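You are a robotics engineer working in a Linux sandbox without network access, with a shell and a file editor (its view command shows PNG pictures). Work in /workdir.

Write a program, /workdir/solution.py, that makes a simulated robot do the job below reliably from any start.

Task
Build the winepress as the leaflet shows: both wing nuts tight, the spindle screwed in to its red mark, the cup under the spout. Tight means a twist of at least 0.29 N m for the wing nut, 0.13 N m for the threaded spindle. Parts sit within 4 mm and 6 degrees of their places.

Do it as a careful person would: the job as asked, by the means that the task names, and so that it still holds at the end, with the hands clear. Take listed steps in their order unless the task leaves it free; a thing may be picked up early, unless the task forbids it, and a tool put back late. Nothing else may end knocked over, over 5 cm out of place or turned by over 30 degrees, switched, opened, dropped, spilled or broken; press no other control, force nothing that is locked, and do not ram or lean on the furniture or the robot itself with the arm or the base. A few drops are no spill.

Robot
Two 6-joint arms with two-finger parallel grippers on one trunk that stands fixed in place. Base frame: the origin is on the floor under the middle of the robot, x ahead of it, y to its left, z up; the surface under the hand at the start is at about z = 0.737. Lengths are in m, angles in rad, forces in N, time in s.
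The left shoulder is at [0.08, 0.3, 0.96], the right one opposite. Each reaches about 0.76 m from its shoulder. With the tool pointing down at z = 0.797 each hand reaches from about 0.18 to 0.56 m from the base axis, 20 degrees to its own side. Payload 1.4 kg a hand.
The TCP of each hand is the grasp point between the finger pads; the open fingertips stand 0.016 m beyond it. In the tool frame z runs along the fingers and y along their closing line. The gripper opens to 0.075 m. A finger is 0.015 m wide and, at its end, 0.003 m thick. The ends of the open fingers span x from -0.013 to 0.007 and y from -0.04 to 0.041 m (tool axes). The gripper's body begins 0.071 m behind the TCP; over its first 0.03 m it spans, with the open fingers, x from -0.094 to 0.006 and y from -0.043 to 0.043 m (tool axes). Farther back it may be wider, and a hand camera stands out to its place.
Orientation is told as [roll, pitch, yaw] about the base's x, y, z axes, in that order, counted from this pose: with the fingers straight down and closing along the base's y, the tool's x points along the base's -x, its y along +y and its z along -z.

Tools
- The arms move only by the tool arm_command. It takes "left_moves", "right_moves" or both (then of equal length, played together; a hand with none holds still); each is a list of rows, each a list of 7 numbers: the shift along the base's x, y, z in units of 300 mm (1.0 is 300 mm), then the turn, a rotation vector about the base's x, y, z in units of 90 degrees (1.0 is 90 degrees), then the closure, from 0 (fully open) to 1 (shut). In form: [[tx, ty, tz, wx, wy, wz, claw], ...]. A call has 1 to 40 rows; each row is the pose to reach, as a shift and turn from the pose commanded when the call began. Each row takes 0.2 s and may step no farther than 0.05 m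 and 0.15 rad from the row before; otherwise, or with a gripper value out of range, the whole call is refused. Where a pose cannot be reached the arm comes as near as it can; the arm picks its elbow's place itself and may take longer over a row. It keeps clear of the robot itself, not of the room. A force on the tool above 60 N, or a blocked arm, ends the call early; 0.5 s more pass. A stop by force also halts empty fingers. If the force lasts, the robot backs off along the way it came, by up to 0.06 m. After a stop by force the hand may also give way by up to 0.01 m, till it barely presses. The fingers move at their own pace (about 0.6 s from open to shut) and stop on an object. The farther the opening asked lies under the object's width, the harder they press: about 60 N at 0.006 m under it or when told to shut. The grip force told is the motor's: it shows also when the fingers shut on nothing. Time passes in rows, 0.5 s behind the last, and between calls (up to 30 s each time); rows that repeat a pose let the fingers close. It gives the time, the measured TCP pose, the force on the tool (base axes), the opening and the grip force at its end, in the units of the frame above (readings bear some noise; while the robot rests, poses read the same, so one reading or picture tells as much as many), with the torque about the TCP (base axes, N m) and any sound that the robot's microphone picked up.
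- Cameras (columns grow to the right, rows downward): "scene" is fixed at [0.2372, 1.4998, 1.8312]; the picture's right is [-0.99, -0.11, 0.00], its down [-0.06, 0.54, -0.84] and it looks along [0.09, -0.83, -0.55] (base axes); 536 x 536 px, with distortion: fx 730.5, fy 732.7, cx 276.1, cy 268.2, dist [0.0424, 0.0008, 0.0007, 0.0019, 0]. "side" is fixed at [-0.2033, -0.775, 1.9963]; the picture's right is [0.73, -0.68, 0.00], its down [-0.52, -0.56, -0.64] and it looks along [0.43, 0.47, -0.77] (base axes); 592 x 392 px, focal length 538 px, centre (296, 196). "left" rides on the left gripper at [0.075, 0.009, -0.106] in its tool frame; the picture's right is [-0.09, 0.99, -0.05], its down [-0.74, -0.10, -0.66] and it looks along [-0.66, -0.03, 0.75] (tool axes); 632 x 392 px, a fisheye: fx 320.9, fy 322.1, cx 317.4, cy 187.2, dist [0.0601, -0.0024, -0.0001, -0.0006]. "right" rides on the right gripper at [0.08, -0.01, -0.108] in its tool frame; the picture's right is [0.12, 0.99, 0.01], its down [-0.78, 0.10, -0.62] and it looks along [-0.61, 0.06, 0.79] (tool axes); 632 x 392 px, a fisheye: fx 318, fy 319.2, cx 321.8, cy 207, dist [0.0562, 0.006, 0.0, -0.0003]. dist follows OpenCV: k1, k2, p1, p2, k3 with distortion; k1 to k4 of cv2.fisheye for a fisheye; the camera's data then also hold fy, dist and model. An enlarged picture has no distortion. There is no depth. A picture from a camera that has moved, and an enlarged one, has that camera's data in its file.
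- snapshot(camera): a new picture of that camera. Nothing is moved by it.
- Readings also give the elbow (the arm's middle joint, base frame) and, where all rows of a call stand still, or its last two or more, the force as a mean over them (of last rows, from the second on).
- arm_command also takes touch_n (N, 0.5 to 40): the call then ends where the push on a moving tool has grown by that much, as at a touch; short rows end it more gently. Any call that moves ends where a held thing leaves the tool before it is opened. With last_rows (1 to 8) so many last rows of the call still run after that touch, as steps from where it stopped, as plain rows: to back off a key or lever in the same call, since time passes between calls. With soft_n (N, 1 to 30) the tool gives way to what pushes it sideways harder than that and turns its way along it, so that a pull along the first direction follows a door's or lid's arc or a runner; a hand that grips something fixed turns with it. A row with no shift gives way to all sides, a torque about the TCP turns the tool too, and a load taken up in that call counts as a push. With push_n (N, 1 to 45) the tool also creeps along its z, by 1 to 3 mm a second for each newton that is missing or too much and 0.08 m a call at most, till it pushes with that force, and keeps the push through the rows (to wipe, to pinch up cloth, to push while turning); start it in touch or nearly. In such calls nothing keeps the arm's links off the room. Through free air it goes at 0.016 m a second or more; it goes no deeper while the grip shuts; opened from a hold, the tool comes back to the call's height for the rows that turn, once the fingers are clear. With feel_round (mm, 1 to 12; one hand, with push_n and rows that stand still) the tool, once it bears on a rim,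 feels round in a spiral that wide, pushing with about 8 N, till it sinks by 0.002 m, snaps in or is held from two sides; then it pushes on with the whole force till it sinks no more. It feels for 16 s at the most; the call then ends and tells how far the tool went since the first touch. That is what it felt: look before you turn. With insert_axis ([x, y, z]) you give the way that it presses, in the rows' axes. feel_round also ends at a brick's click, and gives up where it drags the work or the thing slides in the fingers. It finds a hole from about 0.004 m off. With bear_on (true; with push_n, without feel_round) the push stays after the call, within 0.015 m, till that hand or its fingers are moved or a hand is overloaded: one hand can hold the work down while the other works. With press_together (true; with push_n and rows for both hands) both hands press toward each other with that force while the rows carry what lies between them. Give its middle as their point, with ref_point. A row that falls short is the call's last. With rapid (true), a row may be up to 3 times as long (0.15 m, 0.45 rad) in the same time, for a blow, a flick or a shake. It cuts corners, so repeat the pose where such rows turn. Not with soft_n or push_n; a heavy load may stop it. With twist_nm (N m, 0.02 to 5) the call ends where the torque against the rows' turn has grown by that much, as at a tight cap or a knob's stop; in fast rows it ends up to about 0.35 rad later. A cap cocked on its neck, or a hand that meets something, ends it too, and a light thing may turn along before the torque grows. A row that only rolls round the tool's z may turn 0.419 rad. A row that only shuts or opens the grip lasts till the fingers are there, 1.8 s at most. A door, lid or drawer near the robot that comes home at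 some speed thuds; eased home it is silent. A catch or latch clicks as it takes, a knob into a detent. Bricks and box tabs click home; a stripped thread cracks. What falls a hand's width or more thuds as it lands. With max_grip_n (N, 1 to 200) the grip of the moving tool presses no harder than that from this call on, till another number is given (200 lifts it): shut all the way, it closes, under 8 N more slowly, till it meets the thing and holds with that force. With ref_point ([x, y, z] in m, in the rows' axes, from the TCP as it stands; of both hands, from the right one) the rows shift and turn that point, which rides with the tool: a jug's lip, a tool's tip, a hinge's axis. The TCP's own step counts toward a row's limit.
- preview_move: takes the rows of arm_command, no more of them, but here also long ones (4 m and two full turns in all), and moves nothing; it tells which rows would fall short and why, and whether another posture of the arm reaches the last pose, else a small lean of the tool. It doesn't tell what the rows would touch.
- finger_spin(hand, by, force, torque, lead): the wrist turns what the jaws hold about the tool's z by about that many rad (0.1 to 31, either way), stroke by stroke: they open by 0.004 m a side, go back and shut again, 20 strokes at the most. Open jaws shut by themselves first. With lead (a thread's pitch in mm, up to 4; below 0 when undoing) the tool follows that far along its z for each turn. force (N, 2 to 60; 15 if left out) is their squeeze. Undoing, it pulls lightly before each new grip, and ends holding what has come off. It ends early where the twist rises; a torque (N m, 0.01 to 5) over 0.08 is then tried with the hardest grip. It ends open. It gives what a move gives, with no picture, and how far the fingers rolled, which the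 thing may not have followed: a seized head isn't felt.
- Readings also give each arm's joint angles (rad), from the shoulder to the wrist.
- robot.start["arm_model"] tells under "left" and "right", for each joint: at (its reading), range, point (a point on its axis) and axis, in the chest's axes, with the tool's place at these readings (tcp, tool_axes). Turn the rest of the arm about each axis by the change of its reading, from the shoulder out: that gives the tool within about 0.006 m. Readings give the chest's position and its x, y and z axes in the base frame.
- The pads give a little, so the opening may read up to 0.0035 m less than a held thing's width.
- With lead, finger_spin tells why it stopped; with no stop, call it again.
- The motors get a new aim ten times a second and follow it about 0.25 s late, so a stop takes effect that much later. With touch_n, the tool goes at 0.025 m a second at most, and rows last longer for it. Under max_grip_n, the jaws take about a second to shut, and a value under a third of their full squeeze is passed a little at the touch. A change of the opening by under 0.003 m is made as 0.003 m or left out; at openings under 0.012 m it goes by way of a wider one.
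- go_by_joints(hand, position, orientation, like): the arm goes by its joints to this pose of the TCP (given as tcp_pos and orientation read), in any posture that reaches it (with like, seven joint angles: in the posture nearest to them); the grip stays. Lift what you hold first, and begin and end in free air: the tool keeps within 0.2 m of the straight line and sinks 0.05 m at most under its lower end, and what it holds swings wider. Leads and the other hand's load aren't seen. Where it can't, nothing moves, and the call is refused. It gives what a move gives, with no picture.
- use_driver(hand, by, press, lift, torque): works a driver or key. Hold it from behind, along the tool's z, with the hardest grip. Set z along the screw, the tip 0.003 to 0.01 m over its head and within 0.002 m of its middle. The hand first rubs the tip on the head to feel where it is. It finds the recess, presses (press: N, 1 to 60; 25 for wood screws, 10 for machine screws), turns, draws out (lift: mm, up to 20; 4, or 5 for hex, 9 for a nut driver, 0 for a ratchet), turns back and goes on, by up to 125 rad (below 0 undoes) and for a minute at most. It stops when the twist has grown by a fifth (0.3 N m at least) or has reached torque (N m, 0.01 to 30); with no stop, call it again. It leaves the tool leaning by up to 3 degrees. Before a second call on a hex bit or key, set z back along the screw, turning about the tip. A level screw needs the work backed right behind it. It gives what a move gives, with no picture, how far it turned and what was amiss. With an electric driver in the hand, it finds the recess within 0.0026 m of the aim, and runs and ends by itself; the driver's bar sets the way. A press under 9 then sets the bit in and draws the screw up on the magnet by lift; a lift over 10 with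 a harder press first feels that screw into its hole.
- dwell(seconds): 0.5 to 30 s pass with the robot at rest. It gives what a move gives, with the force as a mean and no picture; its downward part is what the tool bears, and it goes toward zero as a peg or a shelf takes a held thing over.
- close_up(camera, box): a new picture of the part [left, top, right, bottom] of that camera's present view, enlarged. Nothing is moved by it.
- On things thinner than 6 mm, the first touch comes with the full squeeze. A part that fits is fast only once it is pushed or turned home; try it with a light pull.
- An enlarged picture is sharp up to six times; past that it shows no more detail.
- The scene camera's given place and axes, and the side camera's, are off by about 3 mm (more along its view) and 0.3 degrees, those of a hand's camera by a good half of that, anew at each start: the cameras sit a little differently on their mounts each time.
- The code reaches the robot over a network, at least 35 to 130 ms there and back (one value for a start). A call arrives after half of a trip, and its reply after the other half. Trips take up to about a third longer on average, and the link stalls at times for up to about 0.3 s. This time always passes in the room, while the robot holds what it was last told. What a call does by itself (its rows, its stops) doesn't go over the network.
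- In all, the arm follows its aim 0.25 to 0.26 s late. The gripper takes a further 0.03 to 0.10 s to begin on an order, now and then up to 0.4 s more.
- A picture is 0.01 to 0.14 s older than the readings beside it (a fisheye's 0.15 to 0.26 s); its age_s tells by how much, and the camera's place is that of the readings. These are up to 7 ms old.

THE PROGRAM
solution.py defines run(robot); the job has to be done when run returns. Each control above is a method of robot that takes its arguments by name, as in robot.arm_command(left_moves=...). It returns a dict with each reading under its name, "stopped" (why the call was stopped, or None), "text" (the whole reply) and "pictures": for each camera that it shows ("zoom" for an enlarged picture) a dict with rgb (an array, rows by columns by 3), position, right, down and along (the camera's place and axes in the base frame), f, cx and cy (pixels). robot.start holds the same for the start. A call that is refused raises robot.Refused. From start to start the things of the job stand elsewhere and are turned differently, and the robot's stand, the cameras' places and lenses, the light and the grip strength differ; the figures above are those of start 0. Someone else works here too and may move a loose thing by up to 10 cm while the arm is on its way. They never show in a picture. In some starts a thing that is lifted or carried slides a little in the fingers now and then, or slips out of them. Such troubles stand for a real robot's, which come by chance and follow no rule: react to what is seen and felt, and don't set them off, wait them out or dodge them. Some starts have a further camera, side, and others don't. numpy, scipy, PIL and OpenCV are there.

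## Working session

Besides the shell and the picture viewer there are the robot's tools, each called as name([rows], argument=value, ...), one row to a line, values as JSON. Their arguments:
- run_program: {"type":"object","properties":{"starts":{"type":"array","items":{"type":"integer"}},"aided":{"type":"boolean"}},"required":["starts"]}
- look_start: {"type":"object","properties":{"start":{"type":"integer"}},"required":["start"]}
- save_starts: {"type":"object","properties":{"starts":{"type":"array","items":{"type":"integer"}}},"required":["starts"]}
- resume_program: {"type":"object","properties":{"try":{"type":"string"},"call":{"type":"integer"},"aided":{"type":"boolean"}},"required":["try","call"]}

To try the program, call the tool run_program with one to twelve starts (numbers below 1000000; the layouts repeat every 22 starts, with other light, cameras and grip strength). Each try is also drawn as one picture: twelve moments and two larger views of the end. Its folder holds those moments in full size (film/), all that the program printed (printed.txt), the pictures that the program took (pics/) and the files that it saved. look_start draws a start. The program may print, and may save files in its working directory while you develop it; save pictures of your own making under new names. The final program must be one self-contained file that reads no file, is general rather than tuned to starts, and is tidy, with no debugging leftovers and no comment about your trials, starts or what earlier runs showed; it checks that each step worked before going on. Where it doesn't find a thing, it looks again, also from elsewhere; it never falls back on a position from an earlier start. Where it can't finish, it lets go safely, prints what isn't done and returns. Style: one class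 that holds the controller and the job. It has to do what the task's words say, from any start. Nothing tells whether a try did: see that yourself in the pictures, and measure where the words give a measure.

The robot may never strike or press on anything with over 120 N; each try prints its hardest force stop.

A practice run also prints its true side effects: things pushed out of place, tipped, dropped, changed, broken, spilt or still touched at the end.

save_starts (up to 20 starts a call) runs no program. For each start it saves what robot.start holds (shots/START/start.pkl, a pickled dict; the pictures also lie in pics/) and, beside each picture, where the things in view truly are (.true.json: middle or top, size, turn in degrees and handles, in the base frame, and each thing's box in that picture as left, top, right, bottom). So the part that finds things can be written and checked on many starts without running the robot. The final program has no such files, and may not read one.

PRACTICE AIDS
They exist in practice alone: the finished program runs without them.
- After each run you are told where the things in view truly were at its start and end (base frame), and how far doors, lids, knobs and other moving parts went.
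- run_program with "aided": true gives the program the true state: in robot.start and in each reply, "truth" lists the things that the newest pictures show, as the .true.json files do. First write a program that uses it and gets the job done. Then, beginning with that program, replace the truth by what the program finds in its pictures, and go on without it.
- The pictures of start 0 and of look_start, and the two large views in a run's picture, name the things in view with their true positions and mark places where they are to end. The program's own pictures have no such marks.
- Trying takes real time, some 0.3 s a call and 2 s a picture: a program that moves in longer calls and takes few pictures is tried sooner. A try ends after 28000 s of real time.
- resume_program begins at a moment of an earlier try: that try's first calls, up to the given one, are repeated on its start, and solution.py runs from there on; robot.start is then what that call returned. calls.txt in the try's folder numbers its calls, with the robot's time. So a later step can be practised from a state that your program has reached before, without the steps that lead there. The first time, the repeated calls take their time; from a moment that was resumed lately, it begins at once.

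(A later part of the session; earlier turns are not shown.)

```bash
cd /workdir && cat src/40_arm.py src/45_grips.py
```

```text
# ---------------------------------------------------------------- one arm

TOOL_DOWN = np.diag([-1.0, 1.0, -1.0])
FULL_OPENING = 0.075


def tool_pose(at, azimuth, tilt):
    """A tool pose with a level closing line; the fingers lean from straight down toward the azimuth."""
    return pose(at, rot(azimuth * UP) @ rot([0, -tilt, 0]) @ TOOL_DOWN)


def claw_for(opening):
    return float(np.clip(1 - opening / FULL_OPENING, 0, 1))


def camera_pose(picture):
    axes = np.c_[picture["right"], picture["down"], picture["along"]]
    return pose(picture["position"], Rotation.from_matrix(axes).as_matrix())


class Arm:
    """Kinematics of an arm, and a running estimate of how its true hand differs from the readings.

    Joint angles are (swing, shoulder, elbow, wrist pitch, wrist yaw, roll) as read, signed alike for both arms.
    The errors are the joints' backlash (6), their offsets (6), their sag (3), a shift of the whole arm (3) and
    the shift and turn of the camera on its bracket (6)."""

    LEAD, UPPER, FORE, CRANK, WRIST = 0.02, 0.264, 0.2523, 0.2402, 0.074
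    TOOL = np.array([0.044, 0.0, 0.1662])
    HOME = np.array([0.0, 0.47, 1.615, 1.057, 0.0, 0.0])  # here the offsets leave the TCP's place true
    PLAY = np.array([0.0022, 0.0022, 0.0015, 0.004, 0.006, 0.006])
    FRICTION = np.array([0.001, 0.004, 0.0015, 0.011, 0.007, 0.009])  # how far each joint trails its command
    DROOPS = np.array([[-20, -35, -20, -50, -25, -30], [20, 20, 55, 25, 25, 30]]) / 1000  # how far each may rest off it

    def __init__(self, name, start):
        self.name, self.side = name, 1 if name == "left" else -1
        model = start["arm_model"][name]
        self.base = np.array(start["chest position"]) + [*model["point"][0][:2], model["point"][1][2]]
        self.limits = np.delete(np.array(model["range"]), 2, 0) - np.array([0, 0, 0, 0, PI / 2, 0])[:, None]
        self.limits[0], self.limits[2, 0], self.limits[4] = (-1.9, 1.9), self.CRANK + 0.12, (-1.35, 1.35)
        self.home = self.forward(self.HOME)
        self.home_motion = self.home[:3, :3] @ self.motions(self.HOME)[:3]
        self.errors = np.r_[np.zeros(12), 0.0015, 0.004, 0.015, np.zeros(9)]
        self.doubt = np.diag(np.r_[self.PLAY, 0.007, 0.004, 0.018, 0.06, 0.025, 0.045, 0.003, 0.004, 0.01,
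                                   0.001, 0.001, 0.002, [0.001] * 3, [0.003] * 3] ** 2)
        self.hand = Body("hand", gripper_shape(75))
        self.held = self.grip = self.lay = None  # the part in the hand, how it is held and how it lay before
        self.aim = self.joints = self.inverse(self.reading(start))
        self.lead, self.droop, self.claw = np.zeros(6), np.array([0, -0.005, 0.018, -0.018, 0, 0]), 0.0
        self.command = self.forward(self.aim - self.droop)
        self.mount = inv(self.reading(start)) @ camera_pose(start["pictures"][name])
        self.camera = View(start["pictures"][name], self.hand, self.mount)
        self.update(start)

    def reading(self, reply):
        axes = Rotation.from_euler("xyz", reply[self.name + "_orientation"]).as_matrix() @ TOOL_DOWN
        return pose(reply[self.name + "_tcp_pos"], axes)

    def links(self, joints):
        """Shoulder, elbow, pitch joint and wrist centre; the wrist's axes; the tool's pose."""
        swing, shoulder, elbow, pitch, yaw, roll = joints
        out = np.array([math.cos(swing), math.sin(swing), 0])
        points = [self.base + self.LEAD * out]
        for length, angle in ((self.UPPER, shoulder), (self.FORE, shoulder + elbow - self.CRANK),
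                              (self.WRIST, shoulder + elbow + pitch)):
            points.append(points[-1] + length * (math.sin(angle) * out + math.cos(angle) * UP))
        wrist = rot(swing * UP) @ rot([0, shoulder + elbow + pitch, 0])
        axes = wrist @ rot([yaw, 0, 0]) @ rot(roll * UP)
        return points, wrist, pose(points[-1] + axes @ self.TOOL, axes)

    def forward(self, joints):
        """The tool's pose as it is read."""
        return self.links(joints)[2]

    def inverse(self, tool):
        """Joint angles for a tool pose as it is read, whatever the limits; if it is too far, the elbow bends back."""
        centre = tool[:3, 3] - tool[:3, :3] @ self.TOOL - self.base
        swing = heading(centre)
        axes = rot(-swing * UP) @ tool[:3, :3]
        lean = math.atan2(axes[0, 2], axes[2, 2]) % (2 * PI)
        out = norm(centre[:2]) - self.LEAD - self.WRIST * math.sin(lean)
        high = centre[2] - self.WRIST * math.cos(lean)
        cosine = (out ** 2 + high ** 2 - self.UPPER ** 2 - self.FORE ** 2) / (2 * self.UPPER * self.FORE)
        bend = math.acos(max(-1.0, cosine)) if cosine < 1 else 1 - cosine
        shoulder = math.atan2(out, high) - math.atan2(self.FORE * math.sin(bend), self.UPPER + self.FORE * math.cos(bend))
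        return np.array([swing, shoulder, bend + self.CRANK, lean - shoulder - bend - self.CRANK,
                         -math.asin(max(-1.0, min(1.0, axes[1, 2]))), math.atan2(axes[1, 0], axes[1, 1])])

    def slack(self, joints):
        """How far the joints are from their limits; negative if the pose is out of reach."""
        both = np.array([joints, joints + self.errors[6:12]])
        bend = both[:, 2].min() - self.CRANK
        return min((both - self.limits[:, 0]).min(), (self.limits[:, 1] - both).min(), 0.7 * (bend * abs(bend) - 0.04))

    def levers(self, joints):
        """How much of its greatest load shoulder, elbow and wrist pitch each bear."""
        angles = np.cumsum(joints[1:4]) - [0, self.CRANK, 0]
        lengths = [self.UPPER, self.FORE, self.WRIST + 0.04 * math.cos(joints[4])]
        return np.cumsum((lengths * np.sin(angles))[::-1])[::-1] / [0.4, 0.3, 0.11]

    def joint_errors(self, joints):
        return self.errors[:6] + self.errors[6:12] + np.r_[0, self.errors[12:15] * self.levers(joints), 0, 0]

    def place(self, joints):
        """Where the hand truly is at these joint angles."""
        return shifted(self.forward(joints + self.joint_errors(joints)), self.shift) @ self.bracket

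    def solve(self, true_pose):
        """The joint angles at which the hand truly is at this pose."""
        joints = self.inverse(shifted(true_pose @ inv(self.bracket), -self.shift))
        return joints - self.joint_errors(joints - self.errors[6:12])

    def commands(self, route):
        """The poses to command, a row each, so that the soft and sticky joints follow a route of joint angles."""
        poses = [self.command]
        for joints in route:
            self.lead, self.aim = np.clip(self.lead + 5 * (joints - self.aim), -self.FRICTION, self.FRICTION), joints
            poses += line(poses[-1], self.forward(np.clip(joints + self.lead - self.droop, *self.limits.T)), 0.048)
        return poses[1:]

    def trim(self, share):
        """Puts a share of the way that the joints are off their aim down to their droop."""
        miss = np.clip(share * (self.joints - self.aim), *(self.DROOPS - self.droop))
        self.droop, self.aim = self.droop + miss, self.aim + miss

    @property
    def grips(self):
        """Whether something keeps the jaws from closing as far as they are told."""
        return self.opening > (1 - self.claw) * FULL_OPENING + 0.003

    @property
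    def lag(self):
        """From where the hand is to where it is meant to be."""
        return (self.forward(self.aim) - self.read)[:3, 3]

    def motions(self, joints):
        """How each joint shifts and turns the hand, in the hand's axes."""
        points, wrist, tool = self.links(joints)
        axes = np.array([UP, wrist[:, 1], wrist[:, 1], wrist[:, 1], wrist[:, 0], tool[:3, 2]])
        arms = tool[:3, 3] - np.array([self.base, *points, points[3]])
        return np.r_[tool[:3, :3].T @ np.cross(axes, arms).T, tool[:3, :3].T @ axes.T]

    def influence(self, joints):
        """How each of the errors shifts and turns the hand, in the hand's axes."""
        truly = joints + self.joint_errors(joints)
        motions, shifts = self.motions(truly), np.r_[self.forward(truly)[:3, :3].T, np.zeros((3, 3))]
        return np.c_[motions, motions - shifts @ self.home_motion, motions[:, 1:4] * self.levers(joints), shifts, np.eye(6)]

    def hand_doubt(self):
        influence = self.influence(self.joints)
        return influence @ self.doubt @ influence.T

    def believe(self, errors, doubt):
        self.errors, self.doubt = errors, (doubt + doubt.T) / 2
        self.shift = errors[15:18] + (self.home - self.forward(self.HOME + errors[6:12]))[:3, 3]
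        self.bracket = nudged(np.eye(4), errors[18:])
        self.hand.local = self.place(self.joints)

    def loosen(self, kept):
        """Forgets all but a part of what is known about the backlash."""
        keep = np.r_[np.ones(6) * kept, np.ones(18)]
        fresh = np.diag((1 - keep ** 2) * np.r_[self.PLAY, np.zeros(18)] ** 2)
        self.believe(self.errors * keep, self.doubt * np.outer(keep, keep) + fresh)

    def distrust(self, shift):
        """Allows that the whole arm may be off by about this much more."""
        self.doubt = self.doubt + np.diag(np.r_[np.zeros(15), [shift ** 2] * 3, np.zeros(6)])

    def update(self, reply):
        """Takes in the readings of a reply."""
        self.opening, self.squeeze, self.force, self.torque = [
            np.array(reply[self.name + key])[()] for key in ("_width", "_grasp_force", "_wrist_force", "_ft_torque")]
        self.hand.shape = gripper_shape(max(0, round(self.opening / MM)))
        self.stand_at(self.reading(reply))

    def stand_at(self, read):
        before, self.read, self.joints = self.joints, read, self.inverse(read)
        self.loosen(0.97 * np.exp(-np.abs(self.joints - before) / 0.25))

    def learn(self, seen_pose, noise=0.0, left=0.0):
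        """Takes in the hand's pose as seen: either a measurement and its noise, or an estimate and the doubt left."""
        doubt = self.hand_doubt() + noise
        gain = self.doubt @ self.influence(self.joints).T @ np.linalg.inv(doubt)
        self.believe(self.errors + gain @ offset(self.place(self.joints), seen_pose),
                     self.doubt - gain @ (doubt - left) @ gain.T)

    def stance(self, point, azimuth, dip, far):
        """The hand's pose in which the camera sees a point, clear of the fingers, in this direction and at this distance."""
        squint = math.atan2(-self.mount[0, 2], self.mount[2, 2]) - 20 * DEG
        turned = tool_pose((0, 0, 0), azimuth, PI / 2 - dip - squint)
        eye = point - far * tool_pose((0, 0, 0), azimuth, PI / 2 - dip)[:3, 2]
        return shifted(turned, eye - carry(turned, self.mount[:3, 3]))

    def paced(self, corners):
        """Joint angles along straight lines through the corners, a row apart, starting and ending gently."""
        fine = np.vstack([np.linspace(first, last, 7) for first, last in zip(corners, corners[1:])])
        tools = [self.forward(joints) for joints in fine]
        steps = np.array([offset(first, last) for first, last in zip(tools, tools[1:])])
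        rows = np.r_[0, np.cumsum(np.maximum(norm(steps[:, :3], axis=1) / 0.036, norm(steps[:, 3:], axis=1) / 0.125))]
        marks = np.r_[0, np.cumsum([0.5] + [1] * int(rows[-1]) + [0.5])]
        return list(np.array([np.interp(marks / marks[-1] * rows[-1], rows, column) for column in fine.T]).T)

    def balls(self, joints, opening, load=None):
        """Balls (x, y, z, radius) that fill the arm, the gripper, its camera and its load."""
        (shoulder, elbow, pitch, centre), wrist, tool = self.links(joints + self.joint_errors(joints))
        stalk = np.linspace([-0.012, 0, -0.12], self.mount[:3, 3] - 0.011 * self.mount[:3, 2], 9)
        hand = np.r_[gripper_balls(round(opening / MM)), np.c_[stalk, [0.007] * 8 + [0.017]]]
        if load is not None:
            hand = np.r_[hand, np.c_[load, np.zeros(len(load))]]
        links = np.r_[np.linspace(elbow, pitch, 6), [0.25 * shoulder + 0.75 * elbow],
                      [centre - 0.06 * wrist[:, 0], (pitch + centre) / 2 - 0.04 * wrist[:, 0]]]
        middles = np.r_[carry(tool @ self.bracket, hand[:, :3]), links] + self.shift
        return np.c_[middles, np.r_[hand[:, 3], [0.055, 0.055] + [0.042] * 7]]

    def apart(self, balls, joints=None):
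        """How near each set of balls comes to this arm."""
        own = self.balls(self.joints if joints is None else joints, self.opening)
        return np.min([norm(balls[..., :3] - ball[:3], axis=-1) - balls[..., 3] - ball[3]
                       for ball in np.r_[own[:2], own[own[:, 3] > 0.01]]], (0, -1))
# ---------------------------------------------------------------- ways to hold the parts (millimetres and degrees)

@dataclasses.dataclass(eq=False)
class Grip:
    """A point of a part that lies between the pads, and the direction of the fingers."""
    at: tuple
    azimuth: float
    tilt: float
    width: float
    depth: float = 8  # of the point, from the fingers' ends
    spare: float = 8  # room on each side while the jaws are open
    cost: float = 0
    sink: float = 0  # so much deeper the fingers go where the table leaves room
    above: float = 0  # so far above its seat the part is let go
    rough: np.ndarray = None  # for a grip in which the part may turn: the level frame in which the direction counts

    def tool(self, scale):
        """The hand's pose in the part's frame."""
        frame = pose(np.array(self.at) * scale, self.rough)
        return frame @ tool_pose((0, 0, 0), self.azimuth * DEG, self.tilt * DEG) @ pose((self.depth - 16) * MM * UP)

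    def opening(self, scale, spare=None):
        return min(self.width * scale + 2 * (spare or self.spare) * MM, FULL_OPENING)


def wall_grips(radius, width, angles, lowest, tilts):
    """Grips across a round wall; the fingers reach down to the lowest height."""
    return [Grip((radius * math.cos(angle * DEG), radius * math.sin(angle * DEG),
                  lowest + 8 * math.cos(tilt * DEG) + 6 * abs(math.sin(tilt * DEG))), angle + way, tilt, width)
            for angle in angles for way in (90, -90) for tilt in tilts]


TILTS = (-30, -15, 0, 15, 25, 32, 38, 43, 48, 53, 58, 64, 70, 76)
GRIPS = {
    "foot ring": wall_grips(57.4, 22.3, range(36, 145, 18), 3.5, TILTS),
    "top ring": wall_grips(57.4, 22.1, [0], 3.5, TILTS),
    "stave": [Grip((0, 0, 65), azimuth, tilt, width, 11, 6, cost) for tilt in TILTS
              for azimuth, width, cost in ((0, 10, 0.0), (90, 26, 0.1))]
             + [Grip((-7, 0, 66), 0, tilt, 10, 7, 6, 0.4) for tilt in TILTS[6:]]
             + [Grip((0, 0, 73), 90, tilt, 26, 6, 6, 1.2, above=8) for tilt in TILTS[4:]]
             + [Grip((0, 0, 65), 90, tilt, 26, 0, 6, 0.7, sink=7) for tilt in range(54, 100, 8)],
    "plate": [Grip((0, 0, 49), 0, tilt, 25.8) for tilt in TILTS]
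             + [Grip((0, 0, 52), 0, tilt, 25.8, 6, cost=0.06 * above, above=above) for tilt in TILTS[5:11] for above in (6, 14)],
    "beam": [Grip((0, 0, 15.5 + 5 * math.cos(tilt * DEG) + 6 * abs(math.sin(tilt * DEG))), azimuth, tilt, 26.6, 5)
             for azimuth in range(0, 180, 15) for tilt in TILTS],
    "wing nut": [Grip((0, 0, 16.4), 90, tilt, 41.6, 0, sink=7) for tilt in (-25, 0, 25, *range(40, 150, 8))],
    "spindle": [Grip((0, 0, 45), 90, tilt, 11.7, 3, sink=7) for tilt in range(54, 140, 8)],
    "cup": [Grip((0, 0, 26), 0, tilt, 50.5, 12) for tilt in TILTS]
           + [Grip((0, y, 37), 0, tilt, 3, 3, cost=0.6) for y in (23.8, -23.8) for tilt in TILTS[5:12]],
}

# For moving a part about the table: a point of it, its width there, and the azimuths in which the fingers meet it squarely.
ROUGH = {"wing nut": [((0, 0, 14.5), 41.6, (0, 90, 180, 270))],
         "spindle": [((0, 0, 62), 24, (90, 270)), ((20, 0, HANDLE_Z), 20, (0, 180)), ((-20, 0, HANDLE_Z), 20, (0, 180))],
         "stave": [((0, 0, 37.5), 40, (70, 110, 250, 290))]}


def rough_grips(part):
    """Grips from all sides on a part as it lies now."""
    level = (inv(part.pose) @ turn(z=heading(part.pose[:3, 0])))[:3, :3]
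    return [Grip(at, azimuth + skew, tilt, width, 0, cost=0.4 + abs(skew) / 20, sink=8, rough=level)
            for at, width, azimuths in ROUGH.get(part.name, []) for azimuth in azimuths
            for skew in (0, -22, 22) for tilt in (0, 18, 32, 40, 46)]


# In how many turns about its axis a part is alike.
TURNS = {"top ring": 24, "plate": 24, "cup": 24}
FIRST_TURN = 70 * DEG  # by this much a thread has taken


@dataclasses.dataclass
class Thread:
    """How a part is screwed home: its pitch (mm), the twists (N m) that it needs and that it gets, and the holds on it.

    A hold is a height on the part and its width there; the holds take turns every quarter of the way round."""
    pitch: float
    needed: float
    twist: float
    holds: list
    tilts: tuple  # of the fingers, at which they clear the rest of the part


THREADS = {"wing nut": Thread(1.25, 0.29, 0.46, [(11.5, 16), (16, 41.6)], (70, 78, 62, 54)),
           "spindle": Thread(3.0, 0.13, 0.24, [(40, 11.7)], (86, 92, 82))}
```

```bash
cd /workdir && cat src/50_motion.py src/70_handling.py
```

```text
# ---------------------------------------------------------------- the controller and the job

class Failed(Exception):
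    """A step did not come out as it should."""


@dataclasses.dataclass
class Move:
    """An arm takes a part, standing at a start pose, by a grip; the end is its next pose, or its turn at its seat."""
    strain: float = math.inf
    arm: Arm = None
    grip: Grip = None
    part: Body = None
    start: np.ndarray = None
    end: np.ndarray = None
    then: "Move" = None  # the other arm's move, if it takes the part over in the air

    def __lt__(self, other):
        return self.strain < other.strain


class Builder:
    """Finds the parts, moves the arms and builds the press."""

    REST = np.array([0.0, 0.0, 1.76, 1.38, 0.0, 0.0])  # high above the table, the camera looking down on it

    def __init__(self, robot):
        self.robot = robot
        self.arms = [Arm(name, robot.start) for name in ("left", "right")]
        self.press = Body("press", SHAPES["press"], pose((0.55, 0, 0.737)))
        self.table = Body("table", SHAPES["table"], parent=self.press)
        self.trunk = Body("trunk", SHAPES["trunk"], pose(robot.start["chest position"]))
        self.things, self.scale = [self.press], MM
        self.bounds = np.array([[-0.3, -0.9], [0.5, 0.9]])  # of the table top, in the press's x and y
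        self.surveys = 0
        self.misses = []  # names and places of parts that were not there at a closer look
        self.random = np.random.default_rng(0)

    # ------------------------------------------------------------ moving

    def other(self, arm):
        return self.arms[arm is self.arms[0]]

    def play(self, arm, route):
        """Takes the arm through joint angles, a row each."""
        poses, stopped = arm.commands(route), ""
        while poses and not stopped:
            turns = [rotvec(command @ inv(arm.command)) for command in poses[:40]]
            count = next((k + 1 for k, vector in enumerate(turns) if norm(vector) > 2.7), len(turns))
            rows = [[*(command - arm.command)[:3, 3] / 0.3, *vector / (PI / 2), arm.claw]
                    for command, vector in zip(poses[:count], turns)]
            reply = self.robot.arm_command(**{arm.name + "_moves": np.array(rows).tolist()})
            for each in self.arms:
                each.update(reply)
            arm.command, poses = poses[count - 1], poses[count:]
            stopped = reply["text"] if reply["stopped"] or "out of reach" in reply["text"] else ""
        if stopped:
            miss = offset(arm.read, arm.forward(arm.aim))
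            for each in self.arms if reply["stopped"] else [arm]:
                each.command, each.aim = each.read, each.joints
            if not reply["stopped"] and norm(miss[:3]) < 0.006 and norm(miss[3:]) < 0.12:
                stopped = ""
        if arm.held and ("left the tool" in stopped or arm.grip.width > 5 and not arm.grips):
            lost, arm.held = arm.held, None
            lost.attach(None)  # it may be stuck here, or back where it lay
            self.things.append(Body(lost.name, lost.shape, arm.lay, scale=lost.scale))
            raise Failed(f"the {lost.name} slipped out of the fingers")
        if stopped:
            raise Failed(f"the {arm.name} arm was stopped on its way")

    def slide(self, arm, goal, step=0.012):
        """Moves the hand straight to a pose, by about the given step a row."""
        self.play(arm, map(arm.solve, line(arm.place(arm.aim), goal, step) + [goal]))

    def settle(self, arm, goal, within=1.0 * MM, tries=4):
        """Brings the hand, or what it holds, to a pose in free air as exactly as the joints allow."""
        point, lever = (np.eye(4), 0.02) if arm.held is None else (arm.held.local, 0.5 * arm.held.radius)
        for _ in range(tries):
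            error = offset(arm.hand.pose @ point, goal @ point)
            if math.hypot(norm(error[:3]), lever * norm(error[3:])) < within:
                break
            arm.trim(0.85 if norm(arm.lag) > 0.003 else 0.5)
            self.slide(arm, goal, 0.002 + 0.15 * norm(error[:3]))

    def open(self, arm, opening):
        arm.claw = claw_for(opening)
        self.play(arm, [arm.aim] * 2)

    # ------------------------------------------------------------ finding ways

    def gaps(self, balls, ignore=()):
        """How far each ball is from the things, the table, the trunk and the walls at the table's far and right ends."""
        points, radii = balls[..., :3].reshape(-1, 3), balls[..., 3].ravel()
        over = carry(inv(self.press.pose), points)[:, :2]
        gaps = np.minimum(over[:, 1] - self.bounds[0, 1], (self.bounds[1] + [0, 0.1] - over).min(1)) + 0.02
        for body in self.things + [self.table, self.trunk]:
            if body not in ignore:
                gaps = np.minimum(gaps, body.distance(points, radii + 0.03))
        return (gaps - radii).reshape(balls.shape[:-1])

    def clearance(self, arm, route):
        """For each set of joint angles: how near arm, hand and load come to anything else."""
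        load = None if arm.held is None else arm.held.skin(arm.held.local)
        balls = np.array([arm.balls(joints, arm.opening, load) for joints in route])
        return np.minimum(self.gaps(balls, [arm.held]).min(1), self.other(arm).apart(balls) - 0.04).clip(None, 0.03)

    def strain(self, arm, tools, opening, ignore=()):
        """How awkward a series of hand poses is: infinite if one is out of reach or too near to something."""
        route, slack = [], 1.0
        for tool in tools:
            route.append(arm.solve(tool))
            slack = min(slack, arm.slack(route[-1]))
            if slack < 0.04:
                return math.inf
        balls = np.array([arm.balls(joints, opening) for joints in route])
        wanted = np.clip(0.15 * norm(balls[0, :, :3] - tools[0][:3, 3], axis=1), 0.004, 0.02)
        room = min(1.0, (self.gaps(balls, ignore) / wanted).min())
        return 0.1 / slack + 0.3 / room + 0.2 * (route[0][0] ** 2 + route[0][4] ** 2) if room > 0.25 else math.inf

    def escape(self, arm, joints):
        """Joint angles that lead in short steps from these into free air."""
        route, ways = [joints], unit(np.array([way for way in np.ndindex(3, 3, 3) if way != (1, 1, 1)]) - 1.0)
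        room, count = self.clearance(arm, route)[0], 1
        ways = np.r_[ways, [-arm.forward(joints)[:3, 2]]]
        while room < 0.027 and count < 6 and len(route) < 20:
            tool = arm.forward(route[-1])
            lines = [[arm.inverse(shifted(tool, 0.014 * (k + 1) * way)) for k in range(count)] for way in ways]
            rooms = self.clearance(arm, np.vstack(lines)).reshape(-1, count)
            free = (rooms.min(1) > min(room, 0.006) - 0.001) & [arm.slack(steps[-1]) > 0 for steps in lines]
            gains = (rooms[:, -1] - room + 0.002 * ways[:, 2]) * free
            if gains.max() > 0.0003:
                route, room, count = route + lines[gains.argmax()], rooms[gains.argmax(), -1], 1
            else:
                count += 2
        return route

    def route(self, arm, goal):
        """Joint angles, a row apart, that lead clear of everything to the goal's: as far as free air goes, and the rest."""
        out, back = self.escape(arm, arm.joints), self.escape(arm, goal)[::-1]
        ends = np.array([out[-1], back[0]])
        room = self.clearance(arm, ends) - 0.003
        above = np.c_[ends[:, 0], np.tile(self.REST[1:4], (2, 1)), ends[:, 4:]]
        for attempt in range(150):
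            wild = min(1.0, attempt / 25)
            vias = ends + (above - ends) * self.random.uniform(0, wild, (2, 1))
            vias[:, 1] -= self.random.uniform(0, 0.8 * wild, 2)
            vias += self.random.normal(0, 0.003 * attempt, (2, 6))
            route = arm.paced([ends[0], *np.clip(vias, *arm.limits.T), ends[1]])
            places = np.array([arm.forward(joints)[:3, 3] for joints in route])
            needed = np.min([room[end] + 0.15 * norm(places - places[end], axis=1) for end in (0, -1)], 0)
            if np.all(self.clearance(arm, route) >= np.minimum(needed, 0.025 - 0.00008 * attempt)):
                return out[1:] + route[1:], back[1:]
        raise Failed(f"no free way for the {arm.name} arm")

    def travel(self, arm, goal):
        """Takes the arm through free air to a pose, or to a set of joint angles; the other arm makes way if need be."""
        joints, other, load = goal if goal.ndim == 1 else arm.solve(goal), self.other(arm), arm.held
        if arm.slack(joints) < -0.1:
            raise Failed(f"a pose is out of the {arm.name} arm's reach")
        for attempt in range(3):
            if goal.ndim > 1 and not other.held and (attempt or other.apart(arm.balls(joints, arm.opening)) < 0.07):
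                self.rest(other, 0.7)
            try:
                for leg in filter(None, self.route(arm, np.clip(joints, *arm.limits.T))):
                    self.play(arm, leg + leg[-1:] * 3)
                    self.note("   leg", arm.lag / MM)
                    arm.trim(0.5)
                return
            except Failed as trouble:
                self.note("travel:", trouble)
                if attempt == 2 or arm.held is not load:
                    raise

    def rest(self, arm, swing=0.3):
        """Lifts the arm out of the way, swung outward by the given angle."""
        joints = self.REST + [arm.side * swing, 0, 0, 0, 0, 0]
        if norm(joints - arm.joints) > 0.1:
            self.travel(arm, joints)
    # ------------------------------------------------------------ choosing how to hold a part

    def ways_to_hold(self, part, path, seated=False, among=None):
        """For each arm and grip that can take the part through the poses of a path: the least strain, and the part's turn."""
        found, saved = {}, (part.parent, part.local)
        threaded = seated and part.name in THREADS
        for angle in np.linspace(0, 2 * PI, 24 if threaded else TURNS.get(part.name, 2), endpoint=False):
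            frames = [frame @ turn(z=angle) for frame in path]
            part.parent, part.local = None, frames[-1]
            for arm, grip in itertools.product(self.arms, GRIPS[part.name]) if among is None else among:
                stages = frames[:-1] + [shifted(frames[-1], seated * grip.above * MM * UP)]
                stages += [frames[-1] @ turn(z=-FIRST_TURN)] * threaded
                tools = [stage @ grip.tool(self.scale) for stage in stages]
                strain = self.strain(arm, tools, grip.opening(self.scale, 3 if seated else 4.5), [part] * seated) + grip.cost
                if strain < found.get((arm, grip), [math.inf])[0]:
                    found[arm, grip] = strain, turn(z=angle)
        part.parent, part.local = saved
        return found

    def ways_to_lift(self, part, frame, among=None):
        return self.ways_to_hold(part, [shifted(frame, 0.025 * UP), frame], among=among)

    def ways_to_seat(self, part, path):
        return self.ways_to_hold(part, [shifted(path[0].pose, 0.01 * UP), path[-1].pose], True)

    def plan(self, parts, ends):
        """The easiest move that takes one of the parts to its seat in one of the ways that serve there."""
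        return min([Move(strain + ends[way][0], *way, part, part.pose @ spin, ends[way][1]) for part in parts
                    for way, (strain, spin) in self.ways_to_lift(part, part.pose, ends).items()], default=Move())

    def free_spots(self, part, like):
        """Poses, in random order, in which the part could lie on the table as in the given one; a stave on any face."""
        flats = sorted(rests(part.name, self.scale), key=lambda rest: abs(rest[2, 2] - like[2, 2]))
        points = np.c_[self.random.uniform(self.bounds[0] + 0.035, [0.1, self.bounds[1, 1]], (1500, 2)), np.zeros(1500)]
        for point in carry(self.press.pose, points):
            flat = self.random.choice(flats) if part.name == "stave" else flats[0]
            frame = pose(point) @ turn(z=self.random.uniform(0, 2 * PI)) @ flat
            skin = part.skin(frame)
            if (abs(point[1]) < 0.5 and carry(inv(self.press.pose), skin)[:, 0].min() > self.bounds[0, 0]
                    and self.gaps(np.c_[skin, 0 * skin[:, 0]], [part, self.table]).min() > 0.018):
                yield frame

    def some(self, ways):
        """A few of the ways to hold a part, drawn by lot; the easier ones more often."""
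        return sorted(ways, key=lambda way: ways[way][0] ** 2 * self.random.random())[:6]

    def stopover(self, part, starts, ends):
        """A move that lays the part down elsewhere; at best where it can be taken up in one of the ways of the ends."""
        moves, serving = [], 0
        for spot in itertools.islice(self.free_spots(part, part.pose), 1200 // TURNS.get(part.name, 2)):
            onward = [strain + ends[way][0] for way, (strain, _) in self.ways_to_lift(part, spot, self.some(ends)).items()]
            for way, (strain, spin) in self.ways_to_lift(part, spot, self.some(starts) * bool(onward or not serving)).items():
                cost = strain + starts[way][0] + min(onward, default=20) + 2 * norm(spot[:3, 3] - part.at)
                moves.append(Move(cost, *way, part, part.pose @ starts[way][1], spot @ spin))
                serving += bool(onward)
            if serving > 40:
                break
        return min(moves, default=Move())

    def handover(self, part, starts, ends):
        """A move that holds the part up for the other arm to take it over in one of the ways of the ends."""
        moves = []
        for _ in range(800 // TURNS.get(part.name, 2)):
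            spot = pose(self.random.uniform((0.35, -0.3, 0.9), (0.6, 0.3, 1.05))) @ turn(z=self.random.uniform(0, 2 * PI))
            skin = part.skin(spot)
            if self.gaps(np.c_[skin, 0 * skin[:, 0]], [part]).min() < 0.04:
                continue
            gives, takes = [self.ways_to_lift(part, spot, self.some(ways)) for ways in (starts, ends)]
            for give, take in itertools.product(gives, takes):
                first, second = [way[0].solve(spot @ ways[way][1] @ way[1].tool(self.scale)) for way, ways in ((give, gives), (take, takes))]
                apart = give[0].apart(take[0].balls(second, 0.04), first) if give[0] is not take[0] else 0
                if apart > 0.035:
                    cost = starts[give][0] + gives[give][0] + takes[take][0] + ends[take][0] + 0.1 / apart
                    then = Move(cost, *take, part, spot @ takes[take][1], ends[take][1])
                    moves.append(Move(cost, *give, part, part.pose @ starts[give][1], spot @ gives[give][1], then))
        return min(moves, default=Move())

    def detour(self, part, ends):
        """The easiest move after which a part that cannot go straight to its seat can be held anew."""
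        starts = self.ways_to_lift(part, part.pose, list(itertools.product(self.arms, GRIPS[part.name] + rough_grips(part))))
        if not (starts and ends):
            return Move()
        move = self.stopover(part, starts, ends)
        return min(move, self.handover(part, starts, ends)) if move.strain > 6 and "ring" in part.name else move

    # ------------------------------------------------------------ taking parts up and laying them down

    def in_hand(self, arm, loose=1.0):
        """Covariance of the held part's pose between the fingers."""
        pivot = np.clip(0.2 / arm.held.radius, 3, 10)
        return spread(np.array([2, 1.5, 2]) * loose, np.array([0.4, 1, 0.4]) * pivot * loose, inv(arm.held.local) @ pose(0.008 * UP))

    def sight(self, arm, part, doubt):
        """Finds a part, with what it stands in, within some millimetres of where it was last seen."""
        base, doubts = part.parent if part.parent in self.things else part, {part: spread(0.3, 0.8)}
        group = [base] + [thing for thing in self.things if thing.parent is base]
        if base is not self.press:
            doubts[base] = level_spread(base, doubt, doubt / len(group) ** 0.5, 2 if base.parent else 0.2)
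        marks = [thing for thing in self.things if thing in (self.press, *group) and thing not in doubts]
        if self.look([self.shoot(arm)], doubts, marks, doubt * MM, 0.55) < 0.42:
            self.misses.append((part.name, part.middle))
            part.attach(None)
            raise Failed(f"the {part.name} is not where it was")

    def pick(self, move):
        """Takes a part up and sees how it sits in the hand."""
        arm, grip, part = move.arm, move.grip, move.part
        part.local = part.local @ inv(part.pose) @ move.start
        tool = grip.tool(self.scale)
        back = unit(UP - (part.pose @ tool)[:3, 2])
        self.open(arm, grip.opening(self.scale))
        self.travel(arm, shifted(part.pose @ tool, 0.05 * back))
        self.sight(arm, part, 5)
        self.settle(arm, shifted(part.pose @ tool, 0.025 * back), 2 * MM, 1)
        self.sight(arm, part, 2.5)
        goal = part.pose @ tool
        spare = self.table.distance(carry(goal, arm.hand.shape.corners * MM)).min()
        if grip.sink:  # the fingers' lowest corners go down to the table, right under the point that is gripped
            lean = np.clip(7 * goal[2, 0], -3.5, 3.5) * MM * unit(goal[:3, 0] * [1, 1, 0])
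            goal = shifted(goal, lean - min(spare - 1.5 * MM, grip.sink * MM) * UP)
        self.settle(arm, goal, 1.2 * MM, 3)
        if norm(arm.lag) > 0.005:
            raise Failed(f"the fingers do not get around the {part.name}")
        if spare < grip.sink * MM:
            self.slide(arm, shifted(goal, -3 * MM * UP), 0.002)
        local = inv(arm.hand.pose) @ part.pose
        exact = grip.rough is None
        self.open(arm, exact * grip.width * self.scale - 0.01)
        self.note("closed", round(arm.opening / MM, 1), round(grip.width * self.scale / MM, 1), tw(offset(arm.hand.pose, part.pose @ tool)))
        if not (-4.5 * MM < arm.opening - grip.width * self.scale < 3 * MM if exact else arm.grips):
            raise Failed(f"the {part.name} is not properly between the fingers")
        part.parent, part.local, arm.held, arm.grip, arm.lay = arm.hand, local, part, grip, move.start
        if self.other(arm).held:
            self.release(self.other(arm), 8)
            self.rest(self.other(arm))
        self.slide(arm, shifted(arm.hand.pose, 0.03 * UP), 0.007)
        if exact and self.look([self.shoot(arm)], {part: self.in_hand(arm)}, reach=0.008) < 0.3:
            raise Failed(f"the {part.name} is not seen in the hand")
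        self.note("in hand", tw(offset(np.eye(4), part.local @ tool)))

    def hand_for(self, arm, frame):
        """The hand's pose that puts the held part at the frame."""
        return frame @ inv(arm.held.local)

    def release(self, arm, spare=4):
        """Lets go of the held part and backs off."""
        self.play(arm, [arm.joints])
        if arm.held.parent is arm.hand:
            arm.held.attach(None)
        arm.held = None
        self.open(arm, arm.grip.opening(self.scale, spare))
        self.slide(arm, shifted(arm.hand.pose, 0.025 * unit(UP - arm.hand.pose[:3, 2])), 0.008)

    def lay_down(self, arm, frame):
        """Lays the held part on the table."""
        part = arm.held
        self.travel(arm, self.hand_for(arm, shifted(frame, 0.025 * UP)))
        self.look([self.shoot(arm)], {part: self.in_hand(arm, 0.6)} if arm.grip.rough is None else {}, [self.press])
        self.settle(arm, self.hand_for(arm, shifted(frame, 0.008 * UP)), 1.5 * MM, 2)
        self.slide(arm, self.hand_for(arm, shifted(frame, -0.004 * UP)), 0.002)
        self.release(arm, 8)
        part.local = shifted(frame, (part.at - frame[:3, 3]) * [1, 1, 0])

    def draw_near(self, ring):
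        """Hooks the fingertips into a ring that cannot be gripped where it lies, and draws it toward the robot."""
        moves = []
        for arm, tilt, roll, slant in itertools.product(self.arms, range(36, 61, 4), (-1, -0.5, 0, 0.5, 1), np.linspace(-0.8, 0.8, 9)):
            azimuth = heading(ring.at - arm.base)
            way = -rot((azimuth + slant) * UP)[:, 0]
            tip = ring.point(ring.shape.high * UP) + 36 * self.scale * way + 0.003 * UP
            tool = tool_pose(tip, azimuth, tilt * DEG) @ pose(-0.016 * UP) @ turn(z=roll)
            skin = np.vstack([ring.skin(shifted(ring.pose, far * way)) for far in (0.025, 0.05)])
            room = self.gaps(np.c_[skin, 0 * skin[:, 0]], [ring, self.table]).min()
            strain = self.strain(arm, [shifted(tool, far * way - 0.008 * UP) for far in (0, 0.05)], 0, [ring])
            moves.append(Move(strain + 2 * abs(slant) + 0.03 * tilt - 150 * min(room, 0.015), arm, start=tool, end=shifted(tool, 0.055 * way)))
        move = min(moves)
        if move.strain == math.inf:
            raise Failed(f"the {ring.name} is out of reach")
        self.open(move.arm, 0)
        self.travel(move.arm, shifted(move.start @ pose(-0.02 * UP), 0.02 * UP))
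        self.sight(move.arm, ring, 5)
        self.settle(move.arm, move.start, 2 * MM, 2)
        for tool, height in ((move.start, -0.011), (move.end, -0.011), (move.end, 0.02)):
            self.slide(move.arm, shifted(tool, height * UP), 0.005)
        ring.local = shifted(ring.local, 0.9 * (move.end - move.start)[:3, 3])

    def loose(self, name):
        """The parts of that name that are next in line: strays before those in the rack."""
        parts = [part for part in self.named(name) if part.parent is not self.press]
        if not parts:
            raise Failed(f"no {name} is found")
        return [part for part in parts if part.parent is None] or parts

    def fetch(self, parts, path):
        """Takes up one of the parts in a way that serves for its path into the press, if need be by way of other places."""
        name, ends = parts[0].name, self.ways_to_seat(parts[0], path)
        if name in THREADS:
            parts = [self.look_closer(self.plan(parts, ends).part or parts[0])]
        for stops in range(5):
            move, detour = self.plan(parts, ends), Move()
            if move.strain > 3.5 + 3 * stops:
                detour = next((each for each in (self.detour(part, ends) for part in parts) if each.arm), detour)
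            self.note("plan", name, *[f"{m.strain:.1f} {m.arm.name} {m.grip.azimuth} {m.grip.tilt} {m.grip.above};" if m.arm else "-;" for m in (move, detour)])
            if move < detour:
                self.pick(move)
                return move
            if detour.then:
                self.pick(detour)
                self.travel(detour.arm, self.hand_for(detour.arm, detour.end))
                self.settle(detour.arm, self.hand_for(detour.arm, detour.end), 2 * MM, 2)
                self.pick(detour.then)
                return detour.then
            if detour.arm:
                self.pick(detour)
                self.lay_down(detour.arm, detour.end)
            elif ends and "ring" in name:
                self.draw_near(parts[0])
            else:
                break
            parts = [self.look_closer(detour.part or parts[0])]
        raise Failed(f"no way to take the {name} to its place")
```

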